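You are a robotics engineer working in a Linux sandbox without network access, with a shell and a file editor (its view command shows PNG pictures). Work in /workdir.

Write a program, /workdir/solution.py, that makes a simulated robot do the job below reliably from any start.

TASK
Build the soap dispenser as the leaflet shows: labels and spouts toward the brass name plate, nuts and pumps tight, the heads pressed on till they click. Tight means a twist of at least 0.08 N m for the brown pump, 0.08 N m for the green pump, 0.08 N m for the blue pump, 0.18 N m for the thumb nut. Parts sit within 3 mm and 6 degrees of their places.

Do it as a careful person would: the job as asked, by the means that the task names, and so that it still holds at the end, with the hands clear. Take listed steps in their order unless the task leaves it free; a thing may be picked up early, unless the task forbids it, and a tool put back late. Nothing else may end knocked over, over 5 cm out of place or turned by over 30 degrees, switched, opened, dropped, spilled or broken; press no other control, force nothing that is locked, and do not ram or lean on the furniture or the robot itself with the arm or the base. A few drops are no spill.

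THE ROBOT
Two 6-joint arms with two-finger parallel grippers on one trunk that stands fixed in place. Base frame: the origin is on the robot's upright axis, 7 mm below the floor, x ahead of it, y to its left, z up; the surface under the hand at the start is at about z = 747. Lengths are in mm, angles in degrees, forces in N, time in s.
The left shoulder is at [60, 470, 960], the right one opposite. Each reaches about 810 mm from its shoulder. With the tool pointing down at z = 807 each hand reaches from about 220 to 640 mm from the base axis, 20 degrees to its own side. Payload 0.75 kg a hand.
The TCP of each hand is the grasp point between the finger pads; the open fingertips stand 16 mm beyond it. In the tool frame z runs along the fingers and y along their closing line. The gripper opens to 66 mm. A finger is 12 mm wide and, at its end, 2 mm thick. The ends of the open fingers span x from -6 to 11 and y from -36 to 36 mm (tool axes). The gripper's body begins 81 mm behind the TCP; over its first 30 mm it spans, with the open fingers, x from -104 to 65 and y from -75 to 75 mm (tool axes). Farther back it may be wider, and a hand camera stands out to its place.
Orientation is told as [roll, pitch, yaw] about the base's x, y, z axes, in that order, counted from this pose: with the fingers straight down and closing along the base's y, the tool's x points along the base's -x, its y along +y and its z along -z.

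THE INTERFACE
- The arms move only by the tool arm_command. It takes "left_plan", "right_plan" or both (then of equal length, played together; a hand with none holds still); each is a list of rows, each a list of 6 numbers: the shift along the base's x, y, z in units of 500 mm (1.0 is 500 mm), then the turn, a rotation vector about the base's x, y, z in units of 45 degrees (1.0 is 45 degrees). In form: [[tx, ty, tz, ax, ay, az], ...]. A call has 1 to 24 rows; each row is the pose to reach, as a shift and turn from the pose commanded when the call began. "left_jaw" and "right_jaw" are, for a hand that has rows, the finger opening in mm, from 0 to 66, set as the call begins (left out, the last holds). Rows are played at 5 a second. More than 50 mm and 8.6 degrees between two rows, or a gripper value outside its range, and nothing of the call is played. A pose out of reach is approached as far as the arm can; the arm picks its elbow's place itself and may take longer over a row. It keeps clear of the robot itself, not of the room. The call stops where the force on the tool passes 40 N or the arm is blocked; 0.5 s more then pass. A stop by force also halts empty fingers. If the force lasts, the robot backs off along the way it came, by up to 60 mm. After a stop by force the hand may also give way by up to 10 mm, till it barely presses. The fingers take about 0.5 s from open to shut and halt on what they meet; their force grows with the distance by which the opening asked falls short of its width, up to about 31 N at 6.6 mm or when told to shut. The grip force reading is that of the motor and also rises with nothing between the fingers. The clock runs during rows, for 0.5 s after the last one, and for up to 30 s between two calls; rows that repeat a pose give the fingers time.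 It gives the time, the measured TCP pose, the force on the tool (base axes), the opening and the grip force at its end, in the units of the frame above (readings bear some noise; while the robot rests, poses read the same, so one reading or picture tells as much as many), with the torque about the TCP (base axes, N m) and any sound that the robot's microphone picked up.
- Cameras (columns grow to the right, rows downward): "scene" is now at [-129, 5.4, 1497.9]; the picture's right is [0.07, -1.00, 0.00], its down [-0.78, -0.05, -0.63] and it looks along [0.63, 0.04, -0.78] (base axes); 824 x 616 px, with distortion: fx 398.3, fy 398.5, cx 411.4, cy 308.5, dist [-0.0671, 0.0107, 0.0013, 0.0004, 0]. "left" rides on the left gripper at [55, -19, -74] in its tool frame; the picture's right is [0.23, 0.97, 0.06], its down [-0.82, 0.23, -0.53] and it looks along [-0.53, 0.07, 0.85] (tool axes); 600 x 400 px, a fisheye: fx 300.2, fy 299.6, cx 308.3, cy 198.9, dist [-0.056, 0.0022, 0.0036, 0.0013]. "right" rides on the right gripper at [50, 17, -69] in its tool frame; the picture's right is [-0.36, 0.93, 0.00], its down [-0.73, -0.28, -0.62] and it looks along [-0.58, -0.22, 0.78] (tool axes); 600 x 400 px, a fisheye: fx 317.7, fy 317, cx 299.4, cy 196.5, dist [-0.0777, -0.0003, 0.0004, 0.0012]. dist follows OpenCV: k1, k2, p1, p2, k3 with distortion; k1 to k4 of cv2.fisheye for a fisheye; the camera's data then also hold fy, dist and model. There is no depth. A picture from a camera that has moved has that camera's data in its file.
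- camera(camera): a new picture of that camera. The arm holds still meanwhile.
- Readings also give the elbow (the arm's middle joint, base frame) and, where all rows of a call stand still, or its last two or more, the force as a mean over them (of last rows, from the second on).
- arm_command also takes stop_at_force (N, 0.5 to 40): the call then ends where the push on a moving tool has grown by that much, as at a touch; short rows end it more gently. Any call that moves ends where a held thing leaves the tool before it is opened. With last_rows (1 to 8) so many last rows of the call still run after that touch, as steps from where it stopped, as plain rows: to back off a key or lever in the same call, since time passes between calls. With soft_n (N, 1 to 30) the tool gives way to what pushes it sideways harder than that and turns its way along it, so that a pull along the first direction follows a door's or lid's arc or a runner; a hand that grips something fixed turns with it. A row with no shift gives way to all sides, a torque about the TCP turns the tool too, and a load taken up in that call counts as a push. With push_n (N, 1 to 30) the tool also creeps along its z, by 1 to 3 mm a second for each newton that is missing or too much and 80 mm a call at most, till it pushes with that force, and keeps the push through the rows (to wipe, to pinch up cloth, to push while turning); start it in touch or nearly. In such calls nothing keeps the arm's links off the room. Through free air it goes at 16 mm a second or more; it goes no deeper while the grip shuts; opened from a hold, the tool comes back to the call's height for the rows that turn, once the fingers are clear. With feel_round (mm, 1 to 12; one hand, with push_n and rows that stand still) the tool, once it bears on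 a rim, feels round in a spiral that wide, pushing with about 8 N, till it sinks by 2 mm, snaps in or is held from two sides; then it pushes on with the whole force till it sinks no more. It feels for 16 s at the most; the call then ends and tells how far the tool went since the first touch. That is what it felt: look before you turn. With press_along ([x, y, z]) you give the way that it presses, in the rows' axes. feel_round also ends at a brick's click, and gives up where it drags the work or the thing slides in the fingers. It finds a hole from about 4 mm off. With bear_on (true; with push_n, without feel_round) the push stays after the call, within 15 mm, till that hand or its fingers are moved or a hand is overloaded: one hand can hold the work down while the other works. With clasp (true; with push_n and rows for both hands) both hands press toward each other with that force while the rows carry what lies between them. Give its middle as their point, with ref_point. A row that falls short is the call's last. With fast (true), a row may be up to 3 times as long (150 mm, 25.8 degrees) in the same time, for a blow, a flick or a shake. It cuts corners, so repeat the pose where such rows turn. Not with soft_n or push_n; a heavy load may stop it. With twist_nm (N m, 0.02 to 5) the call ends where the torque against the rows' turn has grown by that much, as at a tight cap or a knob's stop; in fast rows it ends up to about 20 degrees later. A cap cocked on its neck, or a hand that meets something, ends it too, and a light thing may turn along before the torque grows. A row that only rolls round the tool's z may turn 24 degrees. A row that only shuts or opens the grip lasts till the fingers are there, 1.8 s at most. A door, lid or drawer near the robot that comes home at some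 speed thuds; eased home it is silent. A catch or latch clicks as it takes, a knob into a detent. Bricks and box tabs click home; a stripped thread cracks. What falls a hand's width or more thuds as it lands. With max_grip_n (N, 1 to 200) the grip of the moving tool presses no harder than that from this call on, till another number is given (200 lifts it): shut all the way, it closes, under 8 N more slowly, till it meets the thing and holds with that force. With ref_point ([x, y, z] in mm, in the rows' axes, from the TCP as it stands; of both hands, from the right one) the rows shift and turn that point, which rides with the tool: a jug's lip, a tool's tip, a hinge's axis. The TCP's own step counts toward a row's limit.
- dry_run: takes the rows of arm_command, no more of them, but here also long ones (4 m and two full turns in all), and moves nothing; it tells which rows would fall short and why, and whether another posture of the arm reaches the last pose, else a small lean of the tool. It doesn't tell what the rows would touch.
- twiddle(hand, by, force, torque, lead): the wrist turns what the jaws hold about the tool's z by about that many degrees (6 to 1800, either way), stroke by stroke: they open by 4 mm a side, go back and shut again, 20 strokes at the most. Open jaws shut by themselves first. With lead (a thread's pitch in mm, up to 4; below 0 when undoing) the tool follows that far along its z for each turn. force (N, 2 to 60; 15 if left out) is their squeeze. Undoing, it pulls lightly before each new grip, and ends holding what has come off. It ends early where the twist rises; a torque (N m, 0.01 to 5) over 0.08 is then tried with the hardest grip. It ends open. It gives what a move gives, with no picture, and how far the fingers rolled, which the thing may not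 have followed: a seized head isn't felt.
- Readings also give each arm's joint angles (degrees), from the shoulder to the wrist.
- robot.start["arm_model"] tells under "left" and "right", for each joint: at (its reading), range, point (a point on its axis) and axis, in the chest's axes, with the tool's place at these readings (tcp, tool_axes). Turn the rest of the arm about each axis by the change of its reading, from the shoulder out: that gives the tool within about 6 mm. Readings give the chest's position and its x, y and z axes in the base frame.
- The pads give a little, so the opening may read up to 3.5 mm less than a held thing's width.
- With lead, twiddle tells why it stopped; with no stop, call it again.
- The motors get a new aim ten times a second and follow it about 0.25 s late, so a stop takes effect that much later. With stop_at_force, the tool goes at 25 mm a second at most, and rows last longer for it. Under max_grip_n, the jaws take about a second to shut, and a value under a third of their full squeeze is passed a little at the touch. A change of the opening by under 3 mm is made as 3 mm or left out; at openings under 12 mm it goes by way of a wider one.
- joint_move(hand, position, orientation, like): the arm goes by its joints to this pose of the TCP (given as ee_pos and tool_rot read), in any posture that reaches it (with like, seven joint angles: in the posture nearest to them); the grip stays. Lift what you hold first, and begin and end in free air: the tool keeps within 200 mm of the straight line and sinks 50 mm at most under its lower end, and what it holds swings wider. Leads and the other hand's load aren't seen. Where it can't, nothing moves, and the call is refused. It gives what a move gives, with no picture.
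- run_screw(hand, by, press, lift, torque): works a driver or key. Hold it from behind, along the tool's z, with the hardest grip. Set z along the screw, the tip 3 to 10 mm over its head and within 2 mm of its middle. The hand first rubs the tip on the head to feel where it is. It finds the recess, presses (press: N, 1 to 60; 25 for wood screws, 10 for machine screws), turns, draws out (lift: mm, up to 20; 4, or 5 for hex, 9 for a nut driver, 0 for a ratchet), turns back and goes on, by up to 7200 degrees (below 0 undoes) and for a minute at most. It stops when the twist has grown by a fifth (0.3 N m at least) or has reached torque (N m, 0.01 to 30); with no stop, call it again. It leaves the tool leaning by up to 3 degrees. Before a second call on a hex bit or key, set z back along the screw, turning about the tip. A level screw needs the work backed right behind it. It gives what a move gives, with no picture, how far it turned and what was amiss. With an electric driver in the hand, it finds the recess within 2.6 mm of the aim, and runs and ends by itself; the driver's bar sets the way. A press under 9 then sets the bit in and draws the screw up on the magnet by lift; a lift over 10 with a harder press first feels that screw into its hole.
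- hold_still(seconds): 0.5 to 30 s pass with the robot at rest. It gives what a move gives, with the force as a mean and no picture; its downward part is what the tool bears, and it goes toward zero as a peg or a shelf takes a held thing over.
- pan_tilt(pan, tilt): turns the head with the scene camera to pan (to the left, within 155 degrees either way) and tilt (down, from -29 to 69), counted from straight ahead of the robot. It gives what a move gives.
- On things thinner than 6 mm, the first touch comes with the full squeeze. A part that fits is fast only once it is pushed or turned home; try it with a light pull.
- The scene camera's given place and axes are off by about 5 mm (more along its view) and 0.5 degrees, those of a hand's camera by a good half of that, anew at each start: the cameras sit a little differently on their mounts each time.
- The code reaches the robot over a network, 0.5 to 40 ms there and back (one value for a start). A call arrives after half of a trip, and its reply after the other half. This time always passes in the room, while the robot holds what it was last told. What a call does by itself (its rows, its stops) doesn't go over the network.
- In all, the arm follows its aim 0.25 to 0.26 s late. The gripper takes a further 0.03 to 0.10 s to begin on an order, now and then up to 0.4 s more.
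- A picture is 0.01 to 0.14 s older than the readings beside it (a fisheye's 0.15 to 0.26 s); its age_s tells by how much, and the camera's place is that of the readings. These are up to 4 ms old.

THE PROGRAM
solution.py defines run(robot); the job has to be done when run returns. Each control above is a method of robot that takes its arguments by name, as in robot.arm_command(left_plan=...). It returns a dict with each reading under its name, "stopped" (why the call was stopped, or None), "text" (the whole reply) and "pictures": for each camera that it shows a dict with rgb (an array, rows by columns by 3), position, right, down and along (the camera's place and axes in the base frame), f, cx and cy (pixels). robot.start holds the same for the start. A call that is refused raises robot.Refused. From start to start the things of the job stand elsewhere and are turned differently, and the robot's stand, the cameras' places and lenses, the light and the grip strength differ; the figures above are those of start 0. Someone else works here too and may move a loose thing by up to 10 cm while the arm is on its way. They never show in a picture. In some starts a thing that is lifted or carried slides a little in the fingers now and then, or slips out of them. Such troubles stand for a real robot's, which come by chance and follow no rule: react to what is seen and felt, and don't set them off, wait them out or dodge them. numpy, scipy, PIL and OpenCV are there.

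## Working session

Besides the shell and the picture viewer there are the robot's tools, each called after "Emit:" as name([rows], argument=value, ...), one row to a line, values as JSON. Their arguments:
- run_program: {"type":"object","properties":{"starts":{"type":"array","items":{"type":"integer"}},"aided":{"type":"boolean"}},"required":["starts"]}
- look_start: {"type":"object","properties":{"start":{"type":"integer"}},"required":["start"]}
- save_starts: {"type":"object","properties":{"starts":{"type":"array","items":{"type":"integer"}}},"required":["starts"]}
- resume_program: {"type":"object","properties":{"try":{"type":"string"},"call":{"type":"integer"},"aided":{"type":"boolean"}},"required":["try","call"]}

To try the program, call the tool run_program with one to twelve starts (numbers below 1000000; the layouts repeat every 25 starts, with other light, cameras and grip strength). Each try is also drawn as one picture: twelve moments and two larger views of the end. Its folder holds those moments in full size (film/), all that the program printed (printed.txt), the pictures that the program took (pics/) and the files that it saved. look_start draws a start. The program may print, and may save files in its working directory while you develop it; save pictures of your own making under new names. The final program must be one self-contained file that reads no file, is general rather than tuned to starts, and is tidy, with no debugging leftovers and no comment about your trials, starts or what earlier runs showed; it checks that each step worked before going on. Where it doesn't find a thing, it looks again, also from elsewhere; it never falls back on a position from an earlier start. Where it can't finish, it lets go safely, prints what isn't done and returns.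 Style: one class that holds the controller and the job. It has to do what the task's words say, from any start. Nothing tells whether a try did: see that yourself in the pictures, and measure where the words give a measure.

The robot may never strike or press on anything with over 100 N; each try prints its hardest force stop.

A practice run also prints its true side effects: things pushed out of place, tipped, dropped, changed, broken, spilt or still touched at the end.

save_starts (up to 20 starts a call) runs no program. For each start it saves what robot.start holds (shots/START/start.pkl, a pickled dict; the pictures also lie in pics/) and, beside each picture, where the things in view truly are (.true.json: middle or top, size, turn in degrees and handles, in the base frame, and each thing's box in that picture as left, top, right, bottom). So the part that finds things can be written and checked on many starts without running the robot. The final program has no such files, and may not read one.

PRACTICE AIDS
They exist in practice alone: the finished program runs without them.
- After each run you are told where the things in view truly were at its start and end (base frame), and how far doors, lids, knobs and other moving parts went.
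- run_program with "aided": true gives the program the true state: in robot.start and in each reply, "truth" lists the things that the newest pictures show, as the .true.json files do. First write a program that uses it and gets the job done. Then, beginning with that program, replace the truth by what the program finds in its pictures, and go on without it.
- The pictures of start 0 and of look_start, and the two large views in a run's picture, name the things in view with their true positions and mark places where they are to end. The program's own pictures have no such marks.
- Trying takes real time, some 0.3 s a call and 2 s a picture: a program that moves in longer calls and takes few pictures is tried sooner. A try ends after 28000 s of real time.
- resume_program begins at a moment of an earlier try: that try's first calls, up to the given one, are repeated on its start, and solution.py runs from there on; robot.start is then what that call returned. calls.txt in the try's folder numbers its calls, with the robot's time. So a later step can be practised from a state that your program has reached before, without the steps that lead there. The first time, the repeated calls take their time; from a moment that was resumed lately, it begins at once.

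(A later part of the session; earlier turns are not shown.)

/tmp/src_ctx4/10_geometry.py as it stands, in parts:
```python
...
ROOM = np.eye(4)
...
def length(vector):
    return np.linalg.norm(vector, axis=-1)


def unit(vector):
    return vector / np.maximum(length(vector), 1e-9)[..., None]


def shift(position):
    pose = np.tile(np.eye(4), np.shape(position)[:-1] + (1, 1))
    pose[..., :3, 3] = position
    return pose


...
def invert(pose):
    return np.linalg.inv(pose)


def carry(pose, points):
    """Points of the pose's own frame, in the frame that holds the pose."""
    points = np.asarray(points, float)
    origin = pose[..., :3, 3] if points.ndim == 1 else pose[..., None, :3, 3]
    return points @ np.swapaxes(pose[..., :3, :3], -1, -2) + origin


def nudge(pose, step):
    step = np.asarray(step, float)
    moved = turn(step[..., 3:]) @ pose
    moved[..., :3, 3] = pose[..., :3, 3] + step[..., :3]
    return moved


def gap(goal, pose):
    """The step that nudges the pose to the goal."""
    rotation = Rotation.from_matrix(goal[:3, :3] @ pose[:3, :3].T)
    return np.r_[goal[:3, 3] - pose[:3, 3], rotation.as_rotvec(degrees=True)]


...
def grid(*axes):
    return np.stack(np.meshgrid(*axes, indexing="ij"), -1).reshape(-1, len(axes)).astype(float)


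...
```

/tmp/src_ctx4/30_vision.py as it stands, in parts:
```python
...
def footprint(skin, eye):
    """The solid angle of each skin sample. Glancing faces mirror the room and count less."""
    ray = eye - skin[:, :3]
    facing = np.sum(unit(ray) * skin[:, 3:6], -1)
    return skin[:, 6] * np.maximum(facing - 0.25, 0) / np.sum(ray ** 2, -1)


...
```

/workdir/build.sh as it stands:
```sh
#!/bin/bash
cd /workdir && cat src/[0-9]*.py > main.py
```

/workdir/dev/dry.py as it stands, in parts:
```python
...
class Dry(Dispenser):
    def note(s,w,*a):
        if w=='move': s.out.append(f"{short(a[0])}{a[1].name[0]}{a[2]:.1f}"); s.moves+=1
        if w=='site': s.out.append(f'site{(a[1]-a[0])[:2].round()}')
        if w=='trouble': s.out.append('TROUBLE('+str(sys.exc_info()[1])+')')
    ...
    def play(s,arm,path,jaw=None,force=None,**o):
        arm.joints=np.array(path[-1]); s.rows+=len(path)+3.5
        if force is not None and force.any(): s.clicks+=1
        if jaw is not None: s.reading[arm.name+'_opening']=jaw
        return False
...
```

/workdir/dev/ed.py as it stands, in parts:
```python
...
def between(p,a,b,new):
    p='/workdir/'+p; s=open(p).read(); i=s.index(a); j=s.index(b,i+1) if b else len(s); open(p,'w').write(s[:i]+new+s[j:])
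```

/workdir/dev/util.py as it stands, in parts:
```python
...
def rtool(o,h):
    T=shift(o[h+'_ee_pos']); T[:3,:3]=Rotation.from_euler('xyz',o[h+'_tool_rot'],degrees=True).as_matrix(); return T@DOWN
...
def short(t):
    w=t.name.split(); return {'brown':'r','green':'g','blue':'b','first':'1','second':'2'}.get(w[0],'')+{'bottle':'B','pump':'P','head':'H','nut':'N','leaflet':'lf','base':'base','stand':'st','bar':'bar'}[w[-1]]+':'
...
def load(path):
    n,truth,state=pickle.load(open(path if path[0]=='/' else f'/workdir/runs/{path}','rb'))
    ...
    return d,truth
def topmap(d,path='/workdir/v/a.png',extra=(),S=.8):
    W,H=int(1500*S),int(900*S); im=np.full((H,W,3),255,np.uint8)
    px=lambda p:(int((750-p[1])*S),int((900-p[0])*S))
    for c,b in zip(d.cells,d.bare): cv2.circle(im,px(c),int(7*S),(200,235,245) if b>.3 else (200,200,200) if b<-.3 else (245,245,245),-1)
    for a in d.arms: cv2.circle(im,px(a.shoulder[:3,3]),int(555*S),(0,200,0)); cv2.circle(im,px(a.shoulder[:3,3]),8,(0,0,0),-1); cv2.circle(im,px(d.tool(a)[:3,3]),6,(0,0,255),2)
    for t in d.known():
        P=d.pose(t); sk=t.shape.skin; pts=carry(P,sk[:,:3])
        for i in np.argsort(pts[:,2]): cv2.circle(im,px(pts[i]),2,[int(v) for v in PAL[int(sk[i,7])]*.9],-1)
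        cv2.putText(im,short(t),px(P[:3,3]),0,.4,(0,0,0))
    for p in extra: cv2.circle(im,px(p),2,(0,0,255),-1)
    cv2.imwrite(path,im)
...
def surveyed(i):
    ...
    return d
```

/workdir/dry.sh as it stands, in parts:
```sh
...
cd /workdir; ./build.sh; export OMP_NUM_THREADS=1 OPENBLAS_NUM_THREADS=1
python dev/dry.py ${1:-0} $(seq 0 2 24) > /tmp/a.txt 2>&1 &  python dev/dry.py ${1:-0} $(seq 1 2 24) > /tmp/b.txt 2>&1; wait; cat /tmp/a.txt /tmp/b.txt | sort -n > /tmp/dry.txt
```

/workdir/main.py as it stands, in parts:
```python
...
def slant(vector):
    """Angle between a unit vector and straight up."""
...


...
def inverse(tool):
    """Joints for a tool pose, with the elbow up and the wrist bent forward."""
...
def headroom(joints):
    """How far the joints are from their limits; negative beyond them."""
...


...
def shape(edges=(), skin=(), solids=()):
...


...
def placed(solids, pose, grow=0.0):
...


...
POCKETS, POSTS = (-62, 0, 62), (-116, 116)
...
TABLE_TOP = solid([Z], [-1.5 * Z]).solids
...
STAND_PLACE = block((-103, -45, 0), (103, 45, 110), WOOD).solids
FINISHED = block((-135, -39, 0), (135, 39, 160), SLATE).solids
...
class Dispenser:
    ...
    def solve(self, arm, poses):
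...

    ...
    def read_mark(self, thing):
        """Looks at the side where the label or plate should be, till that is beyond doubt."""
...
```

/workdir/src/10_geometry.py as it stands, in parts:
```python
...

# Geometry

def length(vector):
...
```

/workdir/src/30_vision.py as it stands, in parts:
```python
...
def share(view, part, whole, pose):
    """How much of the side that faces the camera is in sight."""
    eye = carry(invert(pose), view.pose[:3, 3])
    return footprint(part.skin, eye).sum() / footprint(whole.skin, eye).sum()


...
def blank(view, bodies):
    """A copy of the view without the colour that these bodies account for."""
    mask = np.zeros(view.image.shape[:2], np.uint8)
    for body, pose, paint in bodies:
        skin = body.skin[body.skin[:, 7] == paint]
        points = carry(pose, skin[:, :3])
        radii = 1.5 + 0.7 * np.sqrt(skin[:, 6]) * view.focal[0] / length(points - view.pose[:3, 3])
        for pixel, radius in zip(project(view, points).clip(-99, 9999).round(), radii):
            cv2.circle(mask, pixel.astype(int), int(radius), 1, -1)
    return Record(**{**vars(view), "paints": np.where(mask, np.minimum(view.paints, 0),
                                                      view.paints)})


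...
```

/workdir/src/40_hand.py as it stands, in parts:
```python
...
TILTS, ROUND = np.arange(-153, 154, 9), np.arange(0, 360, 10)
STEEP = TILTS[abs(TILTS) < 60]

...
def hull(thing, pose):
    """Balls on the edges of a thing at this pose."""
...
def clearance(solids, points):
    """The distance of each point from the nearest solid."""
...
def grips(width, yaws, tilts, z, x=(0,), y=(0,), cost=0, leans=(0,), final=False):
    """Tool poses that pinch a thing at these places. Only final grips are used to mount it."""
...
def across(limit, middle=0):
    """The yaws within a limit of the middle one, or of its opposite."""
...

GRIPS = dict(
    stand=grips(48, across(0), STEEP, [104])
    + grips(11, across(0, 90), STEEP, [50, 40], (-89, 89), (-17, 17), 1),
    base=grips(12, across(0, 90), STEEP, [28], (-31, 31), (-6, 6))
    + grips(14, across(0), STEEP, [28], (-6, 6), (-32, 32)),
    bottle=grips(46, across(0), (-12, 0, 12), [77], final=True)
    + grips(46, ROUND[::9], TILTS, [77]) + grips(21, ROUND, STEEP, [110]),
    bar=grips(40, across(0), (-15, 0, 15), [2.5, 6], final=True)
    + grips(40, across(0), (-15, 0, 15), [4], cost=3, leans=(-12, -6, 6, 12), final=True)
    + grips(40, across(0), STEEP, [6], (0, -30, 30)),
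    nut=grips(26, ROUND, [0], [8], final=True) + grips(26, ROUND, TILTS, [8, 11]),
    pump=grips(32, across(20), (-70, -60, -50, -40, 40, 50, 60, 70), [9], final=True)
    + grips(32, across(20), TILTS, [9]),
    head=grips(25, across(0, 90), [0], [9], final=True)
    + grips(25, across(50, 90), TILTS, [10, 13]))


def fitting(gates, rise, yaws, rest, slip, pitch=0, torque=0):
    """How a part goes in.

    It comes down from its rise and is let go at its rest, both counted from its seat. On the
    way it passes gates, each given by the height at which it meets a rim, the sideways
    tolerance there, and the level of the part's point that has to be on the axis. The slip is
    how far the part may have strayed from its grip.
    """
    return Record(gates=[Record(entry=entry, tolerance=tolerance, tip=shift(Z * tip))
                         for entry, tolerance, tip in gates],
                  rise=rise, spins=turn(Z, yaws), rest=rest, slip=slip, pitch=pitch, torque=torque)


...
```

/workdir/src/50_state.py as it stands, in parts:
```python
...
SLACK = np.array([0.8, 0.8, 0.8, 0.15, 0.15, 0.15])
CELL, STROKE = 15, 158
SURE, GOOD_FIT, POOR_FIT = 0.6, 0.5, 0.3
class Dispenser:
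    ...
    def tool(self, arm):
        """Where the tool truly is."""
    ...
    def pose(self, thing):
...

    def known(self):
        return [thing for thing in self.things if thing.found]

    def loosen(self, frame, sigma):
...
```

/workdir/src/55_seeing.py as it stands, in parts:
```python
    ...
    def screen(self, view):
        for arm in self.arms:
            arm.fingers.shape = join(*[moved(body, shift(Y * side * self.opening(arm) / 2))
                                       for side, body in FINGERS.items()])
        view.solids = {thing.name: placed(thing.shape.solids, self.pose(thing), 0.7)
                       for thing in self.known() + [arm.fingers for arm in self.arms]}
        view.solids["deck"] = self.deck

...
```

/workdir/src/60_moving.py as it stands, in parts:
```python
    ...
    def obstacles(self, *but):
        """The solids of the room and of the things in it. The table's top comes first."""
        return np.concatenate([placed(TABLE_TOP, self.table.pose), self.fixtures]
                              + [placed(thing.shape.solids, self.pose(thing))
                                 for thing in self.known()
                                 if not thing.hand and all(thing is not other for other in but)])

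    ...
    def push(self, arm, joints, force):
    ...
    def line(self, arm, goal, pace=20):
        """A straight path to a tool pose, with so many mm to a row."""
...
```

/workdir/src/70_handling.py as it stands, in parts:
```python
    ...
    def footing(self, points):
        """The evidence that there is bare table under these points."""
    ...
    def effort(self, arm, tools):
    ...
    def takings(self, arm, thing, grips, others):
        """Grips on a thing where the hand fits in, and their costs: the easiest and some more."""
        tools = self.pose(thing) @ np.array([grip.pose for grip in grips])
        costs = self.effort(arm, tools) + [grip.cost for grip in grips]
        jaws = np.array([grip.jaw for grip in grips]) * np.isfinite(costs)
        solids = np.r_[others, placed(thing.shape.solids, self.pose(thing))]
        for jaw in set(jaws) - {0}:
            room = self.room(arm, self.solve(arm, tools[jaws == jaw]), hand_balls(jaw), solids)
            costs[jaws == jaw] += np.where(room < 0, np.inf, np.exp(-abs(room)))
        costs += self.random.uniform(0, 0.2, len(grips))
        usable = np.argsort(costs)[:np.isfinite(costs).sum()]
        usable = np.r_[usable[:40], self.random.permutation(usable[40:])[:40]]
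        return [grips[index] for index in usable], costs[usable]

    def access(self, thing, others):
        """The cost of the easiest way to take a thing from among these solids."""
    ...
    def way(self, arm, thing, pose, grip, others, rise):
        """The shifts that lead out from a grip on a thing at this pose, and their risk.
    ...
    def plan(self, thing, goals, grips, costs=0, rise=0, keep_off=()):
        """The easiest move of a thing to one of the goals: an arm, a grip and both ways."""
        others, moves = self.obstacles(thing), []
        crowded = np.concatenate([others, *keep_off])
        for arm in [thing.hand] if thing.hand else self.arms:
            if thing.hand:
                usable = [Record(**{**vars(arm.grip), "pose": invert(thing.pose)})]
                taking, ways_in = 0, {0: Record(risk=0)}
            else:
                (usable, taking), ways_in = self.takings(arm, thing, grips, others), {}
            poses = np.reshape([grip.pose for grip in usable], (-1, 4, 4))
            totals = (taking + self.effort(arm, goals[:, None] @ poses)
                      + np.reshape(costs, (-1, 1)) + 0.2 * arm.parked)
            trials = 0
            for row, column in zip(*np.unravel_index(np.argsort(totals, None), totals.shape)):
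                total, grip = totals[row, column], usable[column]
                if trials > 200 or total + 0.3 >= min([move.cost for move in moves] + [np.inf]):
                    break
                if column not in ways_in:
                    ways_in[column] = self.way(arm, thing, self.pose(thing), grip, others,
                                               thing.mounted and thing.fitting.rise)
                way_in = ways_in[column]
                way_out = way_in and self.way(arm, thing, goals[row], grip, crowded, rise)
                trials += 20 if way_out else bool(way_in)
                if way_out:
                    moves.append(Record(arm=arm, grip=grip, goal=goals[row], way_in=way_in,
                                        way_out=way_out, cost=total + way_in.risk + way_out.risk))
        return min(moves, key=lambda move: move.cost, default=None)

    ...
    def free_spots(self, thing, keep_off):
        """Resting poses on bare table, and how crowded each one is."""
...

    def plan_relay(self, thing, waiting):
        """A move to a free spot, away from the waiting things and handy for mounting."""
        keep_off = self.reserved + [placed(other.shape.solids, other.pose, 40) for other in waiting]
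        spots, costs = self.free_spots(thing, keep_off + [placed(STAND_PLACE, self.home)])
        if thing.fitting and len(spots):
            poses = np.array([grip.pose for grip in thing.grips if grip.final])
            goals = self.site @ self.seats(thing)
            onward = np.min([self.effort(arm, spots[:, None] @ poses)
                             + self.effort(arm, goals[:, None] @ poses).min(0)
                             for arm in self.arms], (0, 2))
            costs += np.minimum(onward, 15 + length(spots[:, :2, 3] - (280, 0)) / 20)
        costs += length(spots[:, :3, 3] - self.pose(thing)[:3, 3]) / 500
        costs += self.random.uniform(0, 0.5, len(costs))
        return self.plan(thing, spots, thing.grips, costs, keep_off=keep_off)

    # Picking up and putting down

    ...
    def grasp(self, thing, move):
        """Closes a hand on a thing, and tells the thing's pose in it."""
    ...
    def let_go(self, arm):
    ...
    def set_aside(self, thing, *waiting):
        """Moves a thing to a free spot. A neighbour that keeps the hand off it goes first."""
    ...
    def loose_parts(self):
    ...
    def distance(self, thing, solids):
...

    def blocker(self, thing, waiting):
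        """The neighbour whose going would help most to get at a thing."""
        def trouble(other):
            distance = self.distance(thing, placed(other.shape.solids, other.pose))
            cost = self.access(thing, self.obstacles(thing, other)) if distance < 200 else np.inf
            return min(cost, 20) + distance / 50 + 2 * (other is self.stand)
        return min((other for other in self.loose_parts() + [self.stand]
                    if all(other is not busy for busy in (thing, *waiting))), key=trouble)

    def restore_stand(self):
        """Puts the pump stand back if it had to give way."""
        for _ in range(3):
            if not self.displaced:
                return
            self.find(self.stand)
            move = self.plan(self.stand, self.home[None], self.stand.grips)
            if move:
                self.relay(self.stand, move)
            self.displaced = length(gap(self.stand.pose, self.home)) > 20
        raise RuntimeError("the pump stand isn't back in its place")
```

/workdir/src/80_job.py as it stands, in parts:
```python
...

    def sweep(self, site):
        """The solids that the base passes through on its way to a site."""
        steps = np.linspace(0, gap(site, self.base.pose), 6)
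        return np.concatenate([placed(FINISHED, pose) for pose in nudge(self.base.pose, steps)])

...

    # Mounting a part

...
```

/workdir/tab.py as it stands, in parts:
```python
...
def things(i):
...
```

View /workdir/start0/pics/000_scene.png

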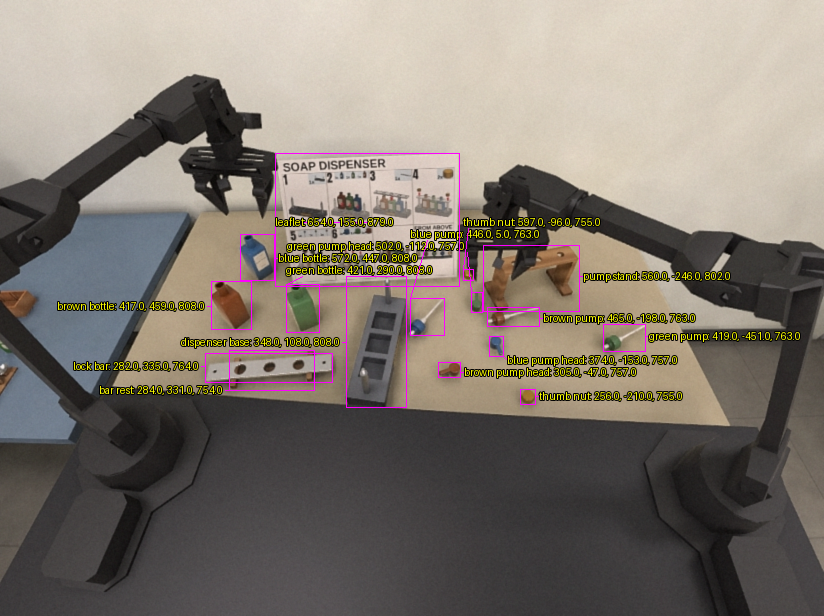

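```bash
cd /workdir && ./build.sh && cat > dev/t26.py <<'E'
from util import *
ims=[]
for i in map(int,sys.argv[1:]):
    d=surveyed(i); topmap(d,'/tmp/x.png',S=.45); im=cv2.imread('/tmp/x.png')[40:400]; cv2.putText(im,str(i),(5,25),0,.8,(0,0,255),2); ims.append(im)
while len(ims)%3: ims.append(ims[0]*0)
cv2.imwrite('/workdir/v/a.png',np.vstack([np.hstack(ims[k:k+3]) for k in range(0,len(ims),3)]))
E
python dev/t26.py 1 4 5 8 9 10 12 15 17 21 22 23
```

```text
(no output)
```

View /workdir/v/a.png

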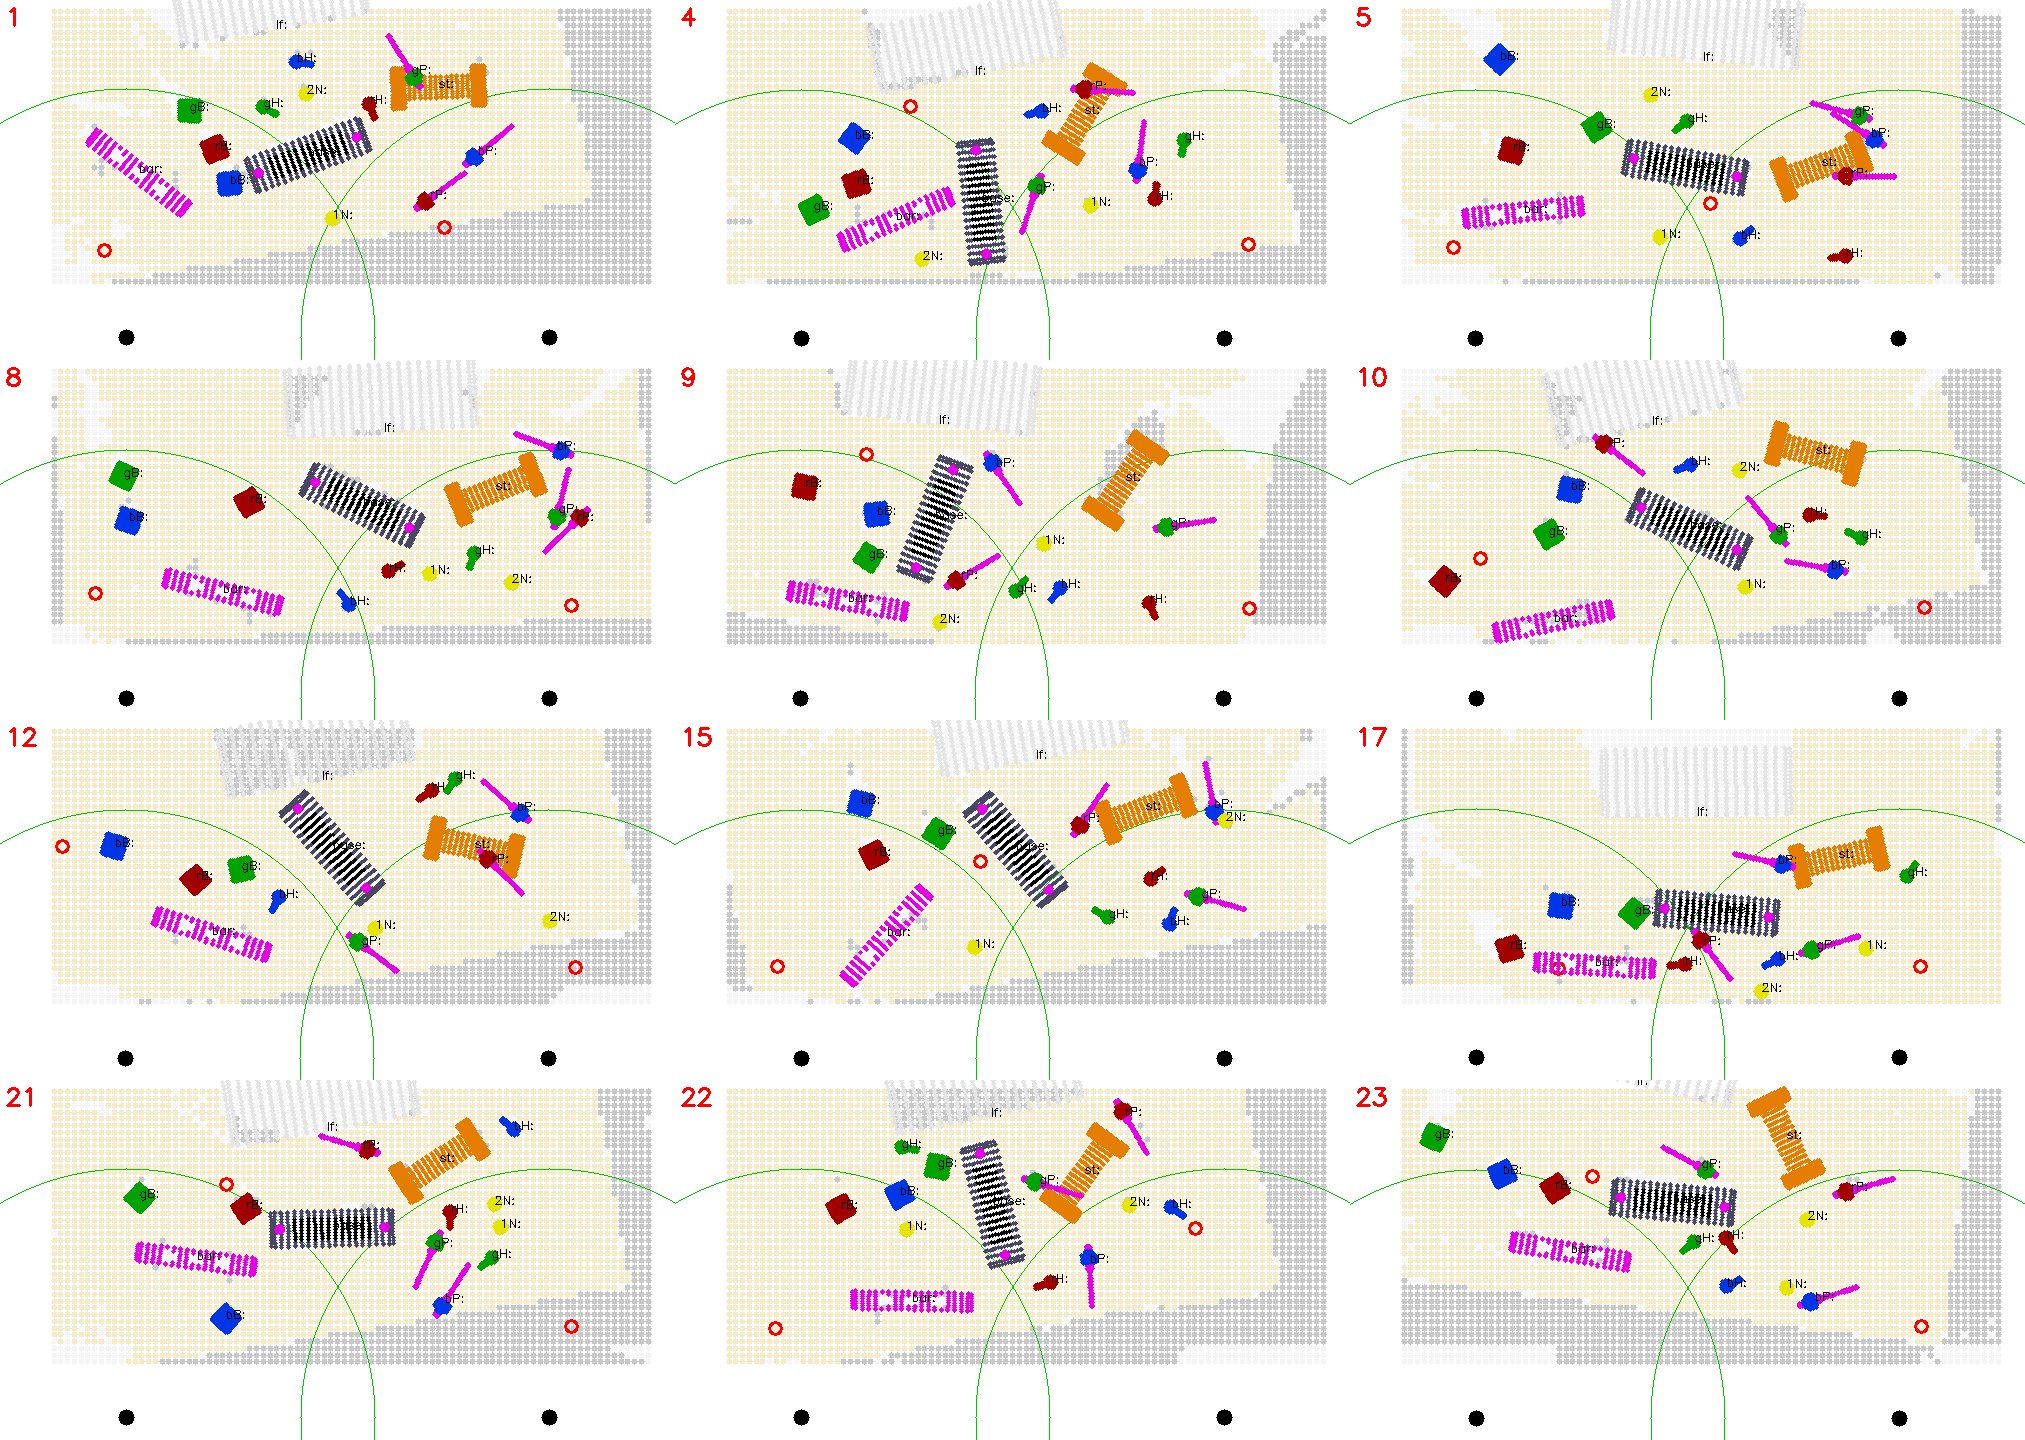

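```bash
cd /workdir && ./e <<'E'
between('src/40_hand.py','GRIPS = dict(','def fitting','''GRIPS = dict(
    stand=grips(48, across(0), STEEP, [104])
    + grips(11, across(0, 90), STEEP, [50, 40], (-89, 89), (-17, 17), 1),
    base=grips(12, across(0, 90), STEEP, [28], (-31, 31), (-6, 6))
    + grips(14, across(0), STEEP, [28], (-6, 6), (-32, 32)) + grips(14, ROUND, STEEP, [66], POSTS),
    bottle=grips(46, across(0), UPRIGHT, [77], final=True)
    + grips(46, ROUND[::9], TILTS, [77]) + grips(21, ROUND, STEEP, [110]),
    bar=grips(40, across(0), UPRIGHT, [2.5, 6], final=True)
    + grips(40, across(0), UPRIGHT, [4], cost=3, leans=(-12, -6, 6, 12), final=True)
    + grips(40, across(0), STEEP, [6], (0, -30, 30)),
    nut=grips(26, ROUND, UPRIGHT, [8], final=True) + grips(26, ROUND, TILTS, [8, 11]),
    pump=grips(32, across(20), (-70, -60, -50, -40, 40, 50, 60, 70), [9], final=True)
    + grips(32, across(20), TILTS, [9]),
    head=grips(25, across(30, 90), UPRIGHT, [9], final=True)
    + grips(25, across(50, 90), TILTS, [10, 13]))


''')
sub('src/40_hand.py','STEEP = TILTS[abs(TILTS) < 60]','STEEP, UPRIGHT = TILTS[abs(TILTS) < 60], TILTS[abs(TILTS) < 40]')
sub('src/60_moving.py','''        return np.concatenate([placed(TABLE_TOP, self.table.pose), self.fixtures]
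                              + [placed(thing.shape.solids, self.pose(thing))
                                 for thing in self.known()
                                 if not thing.hand and all(thing is not other for other in but)])''','''        return np.concatenate([placed(TABLE_TOP, self.table.pose), self.fixtures]
                              + [self.solids(thing) for thing in without(self.known(), but)
                                 if not thing.hand])''')
sub('src/50_state.py','''    def known(self):''','''    def solids(self, thing, grow=0.0):
        return placed(thing.shape.solids, self.pose(thing), grow)

    def known(self):''')
sub('src/10_geometry.py','''# Geometry
''','''def without(things, others):
    return [thing for thing in things if thing.name not in [other.name for other in others]]


def altered(record, **changes):
    return Record(**{**vars(record), **changes})


# Geometry
''')
sub('src/30_vision.py','''    return Record(**{**vars(view), "paints": np.where(mask, np.minimum(view.paints, 0),
                                                      view.paints)})''','''    return altered(view, paints=np.where(mask, np.minimum(view.paints, 0), view.paints))''')
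sub('src/30_vision.py','footprint(whole.skin, eye).sum()','(footprint(whole.skin, eye).sum() + 1e-12)')
sub('src/55_seeing.py','placed(thing.shape.solids, self.pose(thing), 0.7)','self.solids(thing, 0.7)')
sub('src/70_handling.py','placed(thing.shape.solids, self.pose(thing))]','self.solids(thing)]')
sub('src/70_handling.py','[Record(**{**vars(arm.grip), "pose": invert(thing.pose)})]','[altered(arm.grip, pose=invert(thing.pose))]')
between('src/70_handling.py','    def plan_relay','    # Picking up','''    def plan_mount(self, thing):
        return self.plan(thing, self.site @ self.seats(thing),
                         [grip for grip in thing.grips if grip.final], rise=thing.fitting.rise)

    def onward(self, thing, poses, site):
        """The least effort of mounting a part from each of these poses, by reach alone."""
        tools = np.array([grip.pose for grip in thing.grips if grip.final])
        seats, efforts = site @ self.seats(thing)[:, None] @ tools, np.full(len(poses), np.inf)
        for arm in self.arms:
            mounting = np.maximum(*[self.effort(arm, shift(Z * height) @ seats)
                                    for height in (0, thing.fitting.rise)]).min(0)
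            best = np.argsort(mounting + self.random.uniform(0, 1, len(tools)))[:60]
            taking = self.effort(arm, poses[:, None] @ tools[best])
            efforts = np.minimum(efforts, np.min(taking + mounting[best], -1))
        return efforts

    def plan_relay(self, thing, waiting):
        """A move to a free spot away from the waiting things; if possible, one to mount from."""
        keep_off = self.reserved + [self.solids(other, 40) for other in waiting]
        spots, costs = self.free_spots(thing, keep_off + [placed(STAND_PLACE, self.home)])
        if thing.fitting:
            costs += np.minimum(self.onward(thing, spots, self.site),
                                12 + length(spots[:, :2, 3] - (330, 0)) / 40)
        costs += length(spots[:, :3, 3] - self.pose(thing)[:3, 3]) / 500
        costs, moves = costs + self.random.uniform(0, 0.5, len(costs)), []
        for _ in range(8):
            move = self.plan(thing, spots, thing.grips, costs, keep_off=keep_off)
            if not move:
                break
            moves.append(move)
            if not thing.fitting or self.plan_mount(altered(thing, pose=move.goal, hand=None,
                                                            mounted=False)):
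                return move
            costs += 3 * (length(spots[:, :3, 3] - move.goal[:3, 3]) < 50)
        return moves[self.random.integers(len(moves))] if moves else None

''')
between('src/80_job.py','    def sweep(self','    # Mounting a part','''    def dragged(self, handle, step):
        """The poses that the base trails through when a point on its long axis is pulled."""
        track = [self.base.pose @ shift(X * handle)]
        for _ in range(6):
            swerve = np.cross(track[-1][:3, 0] * handle, step) / (handle ** 2 + GYRATION ** 2)
            track.append(nudge(track[-1], np.r_[step, np.degrees(swerve)] / 6))
        return track @ shift(-X * handle)

    def in_way(self, thing, track):
        gaps = clearance(FINISHED, carry(invert(track), hull(thing, thing.pose)[:, :3])).min(-1)
        return gaps.min() < min(16, gaps[0] - 3)

    def hindrance(self, thing, solids):
        """The cost of taking a thing past these solids and the room's own."""
        return self.access(thing, np.r_[self.obstacles(*self.things[1:]), solids])

    def stuck(self):
        """The parts that can't be cleared away while the base stands where it does."""
        return [self.bar] + [part for part in self.loose_parts()
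                             if self.hindrance(part, self.solids(self.base, 3)) > 9]

    def choose_drag(self):
        """The easiest drag of the base to where it leaves room for everything else."""
        drags = grid(range(-300, 301, 15), range(-300, 301, 15), [0], (0, *POSTS))
        fixed, stuck = self.obstacles(self.base, *self.loose_parts())[1:], self.stuck()
        outline, best = hull(self.base, ROOM)[:, :3], Record(cost=np.inf)
        for *step, handle in drags[np.argsort(length(drags[:, :3]))]:
            track = self.dragged(handle, step)
            stretch, points = self.stretch(track[-1]), carry(track, outline)
            cost = any(step) + length(step) / 100 + max(stretch - 575, 0) / 12
            if cost >= best.cost or stretch > (588 if any(step) else 594):
                continue
            room, overhang = clearance(fixed, points).min(-1), np.mean(self.footing(points) < -0.3, -1)
            if (room.min() < min(14, room[0] - 3) or overhang[-1] > max(overhang[0], 0.25)
                    or any(self.in_way(thing, track) for thing in stuck + [self.stand])):
                continue
            cost += any(step) * (3 * np.exp(-room[-1] / 20) + 6 * overhang[-1])
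            cost += sum(self.in_way(part, track) for part in self.loose_parts())
            if cost < best.cost:
                cost += sum(min(self.onward(part, part.pose[None], track[-1])[0], 8) * weight
                            for part, weight in zip(self.parts, (0.08, 0.08, 0.08, 0.5)))
            if cost < best.cost and all(self.hindrance(thing, placed(FINISHED, track[-1], 3)) < 15
                                        for thing in stuck):
                best = Record(handle=handle, step=np.array(step), track=track, cost=cost)
        if best.cost == np.inf:
            raise RuntimeError("there is no place within reach for the base")
        return best

    def clear_way(self, track):
        """Moves the parts that the base would run into, or that it or the stand would wall in."""
        walls = np.r_[placed(FINISHED, self.site, 3), placed(self.stand.shape.solids, self.home, 3)]
        self.reserved = [placed(FINISHED, pose) for pose in track] + [placed(FINISHED, self.site, 15)]
        for part in without(self.loose_parts(), self.stuck()):
            if self.in_way(part, track) or self.hindrance(part, walls) > 5:
                self.set_aside(part)
        self.restore_stand()

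    def slide(self, drag):
        """Drags the base, which is too heavy to lift, a stretch toward its site."""
        base, step = self.base, drag.step / np.ceil(length(drag.step) / 100)
        goal = self.dragged(drag.handle, step)[-1]
        move = self.plan(base, goal[None],
                         [grip for grip in base.grips if abs(grip.pose[0, 3] - drag.handle) < 55])
        if not move:
            return self.set_aside(self.blocker(base, ()), base)
        arm, held = move.arm, self.grasp(base, move)
        self.play(arm, self.line(arm, shift(8 * unit(step)) @ goal @ invert(held), 5))
        self.push(arm, arm.joints, 0)
        base.pose = nudge(base.pose, gap(self.tool(arm) @ held, base.pose) * (1, 1, 0, 0, 0, 1))
        self.loosen(base, (3, 3, 0, 0, 0, 3))
        arm.haven = self.tool(arm)[:3, 3] + move.way_out.shifts[-1]
        self.let_go(arm)

    def place_base(self):
        for _ in range(10):
            self.read_mark(self.base)
            drag = self.choose_drag()
            self.site = drag.track[-1]
            self.note("site", drag.handle, drag.step, drag.cost, self.stretch(self.base.pose))
            self.clear_way(drag.track)
            if not drag.step.any():
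                return
            self.slide(drag)
        raise RuntimeError("the base doesn't come within reach")

''')
sub('src/50_state.py','CELL, STROKE = 15, 158','CELL, STROKE, GYRATION = 15, 158, 81')
between('src/70_handling.py','    def blocker','    def restore_stand','''    def blocker(self, thing, waiting):
        """The neighbour that keeps the hands off a thing; failing that, the nearest one."""
        others = sorted(without(self.loose_parts() + [self.stand], (thing, *waiting)),
                        key=lambda other: self.distance(thing, self.solids(other)))[:5]
        for gone in [[other] for other in others] + [others[:count] for count in range(2, 6)]:
            if self.access(thing, self.obstacles(thing, *gone)) < 7:
                return gone[-1]
        raise RuntimeError(f"the {thing.name} is out of reach")

''')
sub('dev/dry.py',"s.out.append(f'site{(a[1]-a[0])[:2].round()}')","s.out.append(f'site{a[0]:.0f}{a[1][:2].astype(int)}{a[2]:.1f}')")
E
cat > dev/t27.py <<'E'
from util import *
d=surveyed(int(sys.argv[1])); t=[t for t in d.things if short(t)==sys.argv[2]+':'][0]; d.site=d.base.pose
print(t.pose)
others=d.obstacles(t)
for arm in d.arms:
    g,c=d.takings(arm,t,t.grips,others); print(arm.name,len(g),c[:10])
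    W=[d.way(arm,t,t.pose,x,others,0) for x in g]; print([w and round(w.risk,1) for w in W])
E
./build.sh; python dev/t27.py 5 rH; python dev/t27.py 1 bH
```

```text
[[  -0.99    0.12    0.    242.03]
 [  -0.12   -0.99   -0.   -351.2 ]
 [   0.     -0.      1.    731.17]
 [   0.      0.      0.      1.  ]]
left 0 []
[]
right 71 [0.44 0.48 0.51 0.56 0.56 0.58 0.69 0.69 0.71 0.71]
[np.float64(1.8), np.float64(1.1), np.float64(0.3), np.float64(1.3), np.float64(1.1), np.float64(0.3), np.float64(0.7), np.float64(1.0), np.float64(0.3), np.float64(1.1), np.float64(0.3), np.float64(0.3), np.float64(0.3), np.float64(1.0), np.float64(1.1), np.float64(1.0), np.float64(1.1), np.float64(0.3), np.float64(1.0), np.float64(1.0), np.float64(0.3), np.float64(0.3), np.float64(0.3), np.float64(1.9), np.float64(0.9), np.float64(1.0), np.float64(1.0), np.float64(0.3), np.float64(0.7), np.float64(0.3), np.float64(0.3), np.float64(0.3), np.float64(2.1), np.float64(0.3), np.float64(1.1), np.float64(2.6), np.float64(0.3), np.float64(0.3), np.float64(1.0), np.float64(0.3), np.float64(1.0), np.float64(0.7), np.float64(0.3), np.float64(0.3), np.float64(0.3), np.float64(0.7), np.float64(0.3), np.float64(1.0), np.float64(2.6), np.float64(0.3), np.float64(0.3), np.float64(0.3), np.float64(1.0), np.float64(0.3), np.float64(1.0), np.float64(0.3), np.float64(0.3), np.float64(0.3), np.float64(1.0), np.float64(0.3), np.float64(1.0), np.float64(0.3), np.float64(0.3), np.float64(1.0), np.float64(1.0), np.float64(0.3), np.float64(0.3), np.float64(0.3), np.float64(0.3), np.float64(0.7), np.float64(2.1)]
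[[  0.98   0.18   0.   673.99]
 [ -0.18   0.98  -0.    91.39]
 [ -0.     0.     1.   742.27]
 [  0.     0.     0.     1.  ]]
left 0 []
[]
right 0 []
[]
```

```bash
cd /workdir && cat > dev/t28.py <<'E'
from util import *
s=pickle.load(open('/workdir/shots/0/start.pkl','rb')); print(s['arm_model']['left']['range'], s['arm_model']['left']['at'])
d=surveyed(0); print(inverse(invert(d.arms[0].shoulder)@rtool(s,'left')))
for i in range(25):
    d=surveyed(i); o=[]
    for t in d.loose_parts():
        r=min(length((t.pose[:3,3]-a.shoulder[:3,3])[:2]) for a in d.arms)
        h=d.hindrance(t,d.solids(d.base,3))
        if r>660 or h>5: o.append(f'{short(t)} r{r:.0f} h{h:.1f}')
    print(i,*o)
d=surveyed(1); t=d.heads[2]; arm=d.arms[0]
T=t.pose@np.array([g.pose for g in t.grips]); q=d.solve(arm,T); h=headroom(q); k=np.argsort(-h)[:6]; print(q[k],h[k],slant(-T[k,:3,2]),arm.bias)
E
python dev/t28.py
```

```text
[[-175.0, 175.0], [-104.0, 70.0], [0.0, 0.0], [2.0, 178.0], [-175.0, 175.0], [-105.0, 126.0], [-175.0, 175.0]] [19.33, 5.92, 0.0, 80.54, -0.12, 94.5, 19.17]
[-19.37  17.19  69.28   0.11  94.41 -19.26]
0
1 2N: r674 h1.5 gP: r662 h1.0 bH: r721 h4.3
2 rB: r715 h1.7 rP: r716 h3.9 bP: r661 h2.0
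3
4
5 2N: r665 h1.5 gH: r673 h3.0
6
7
8
9 bP: r671 hinf
10 bH: r695 h3.2
11
12
13 rP: r687 h1.5
14 gP: r687 h1.9
15
16 rB: r730 h1.8 bB: r675 h1.1
17 rP: r502 hinf
18
19 gH: r691 h3.4
20
21 rP: r728 hinf
22 rP: r708 h2.9 gP: r664 h1.4
23 gP: r708 hinf
24 bB: r672 h1.0
[[ -25.97   76.75   43.75  -69.83   18.85  -95.16]
 [ -26.14   76.87   42.25  -66.49   19.26   81.17]
 [ -25.97   77.17   43.52  -70.28   18.78  -94.68]
 [ -25.38   77.18   47.88 -105.56   20.6   120.1 ]
 [ -26.14   77.28   42.03  -66.93   19.18   81.64]
 [ -25.24   77.5    48.62 -107.84   20.98  -57.34]] [1.25 1.13 0.83 0.82 0.72 0.5 ] [53.99 53.99 53.99 62.99 53.99 62.99] [-0.01  0.14 -0.26  1.42  2.03 -3.09]
```

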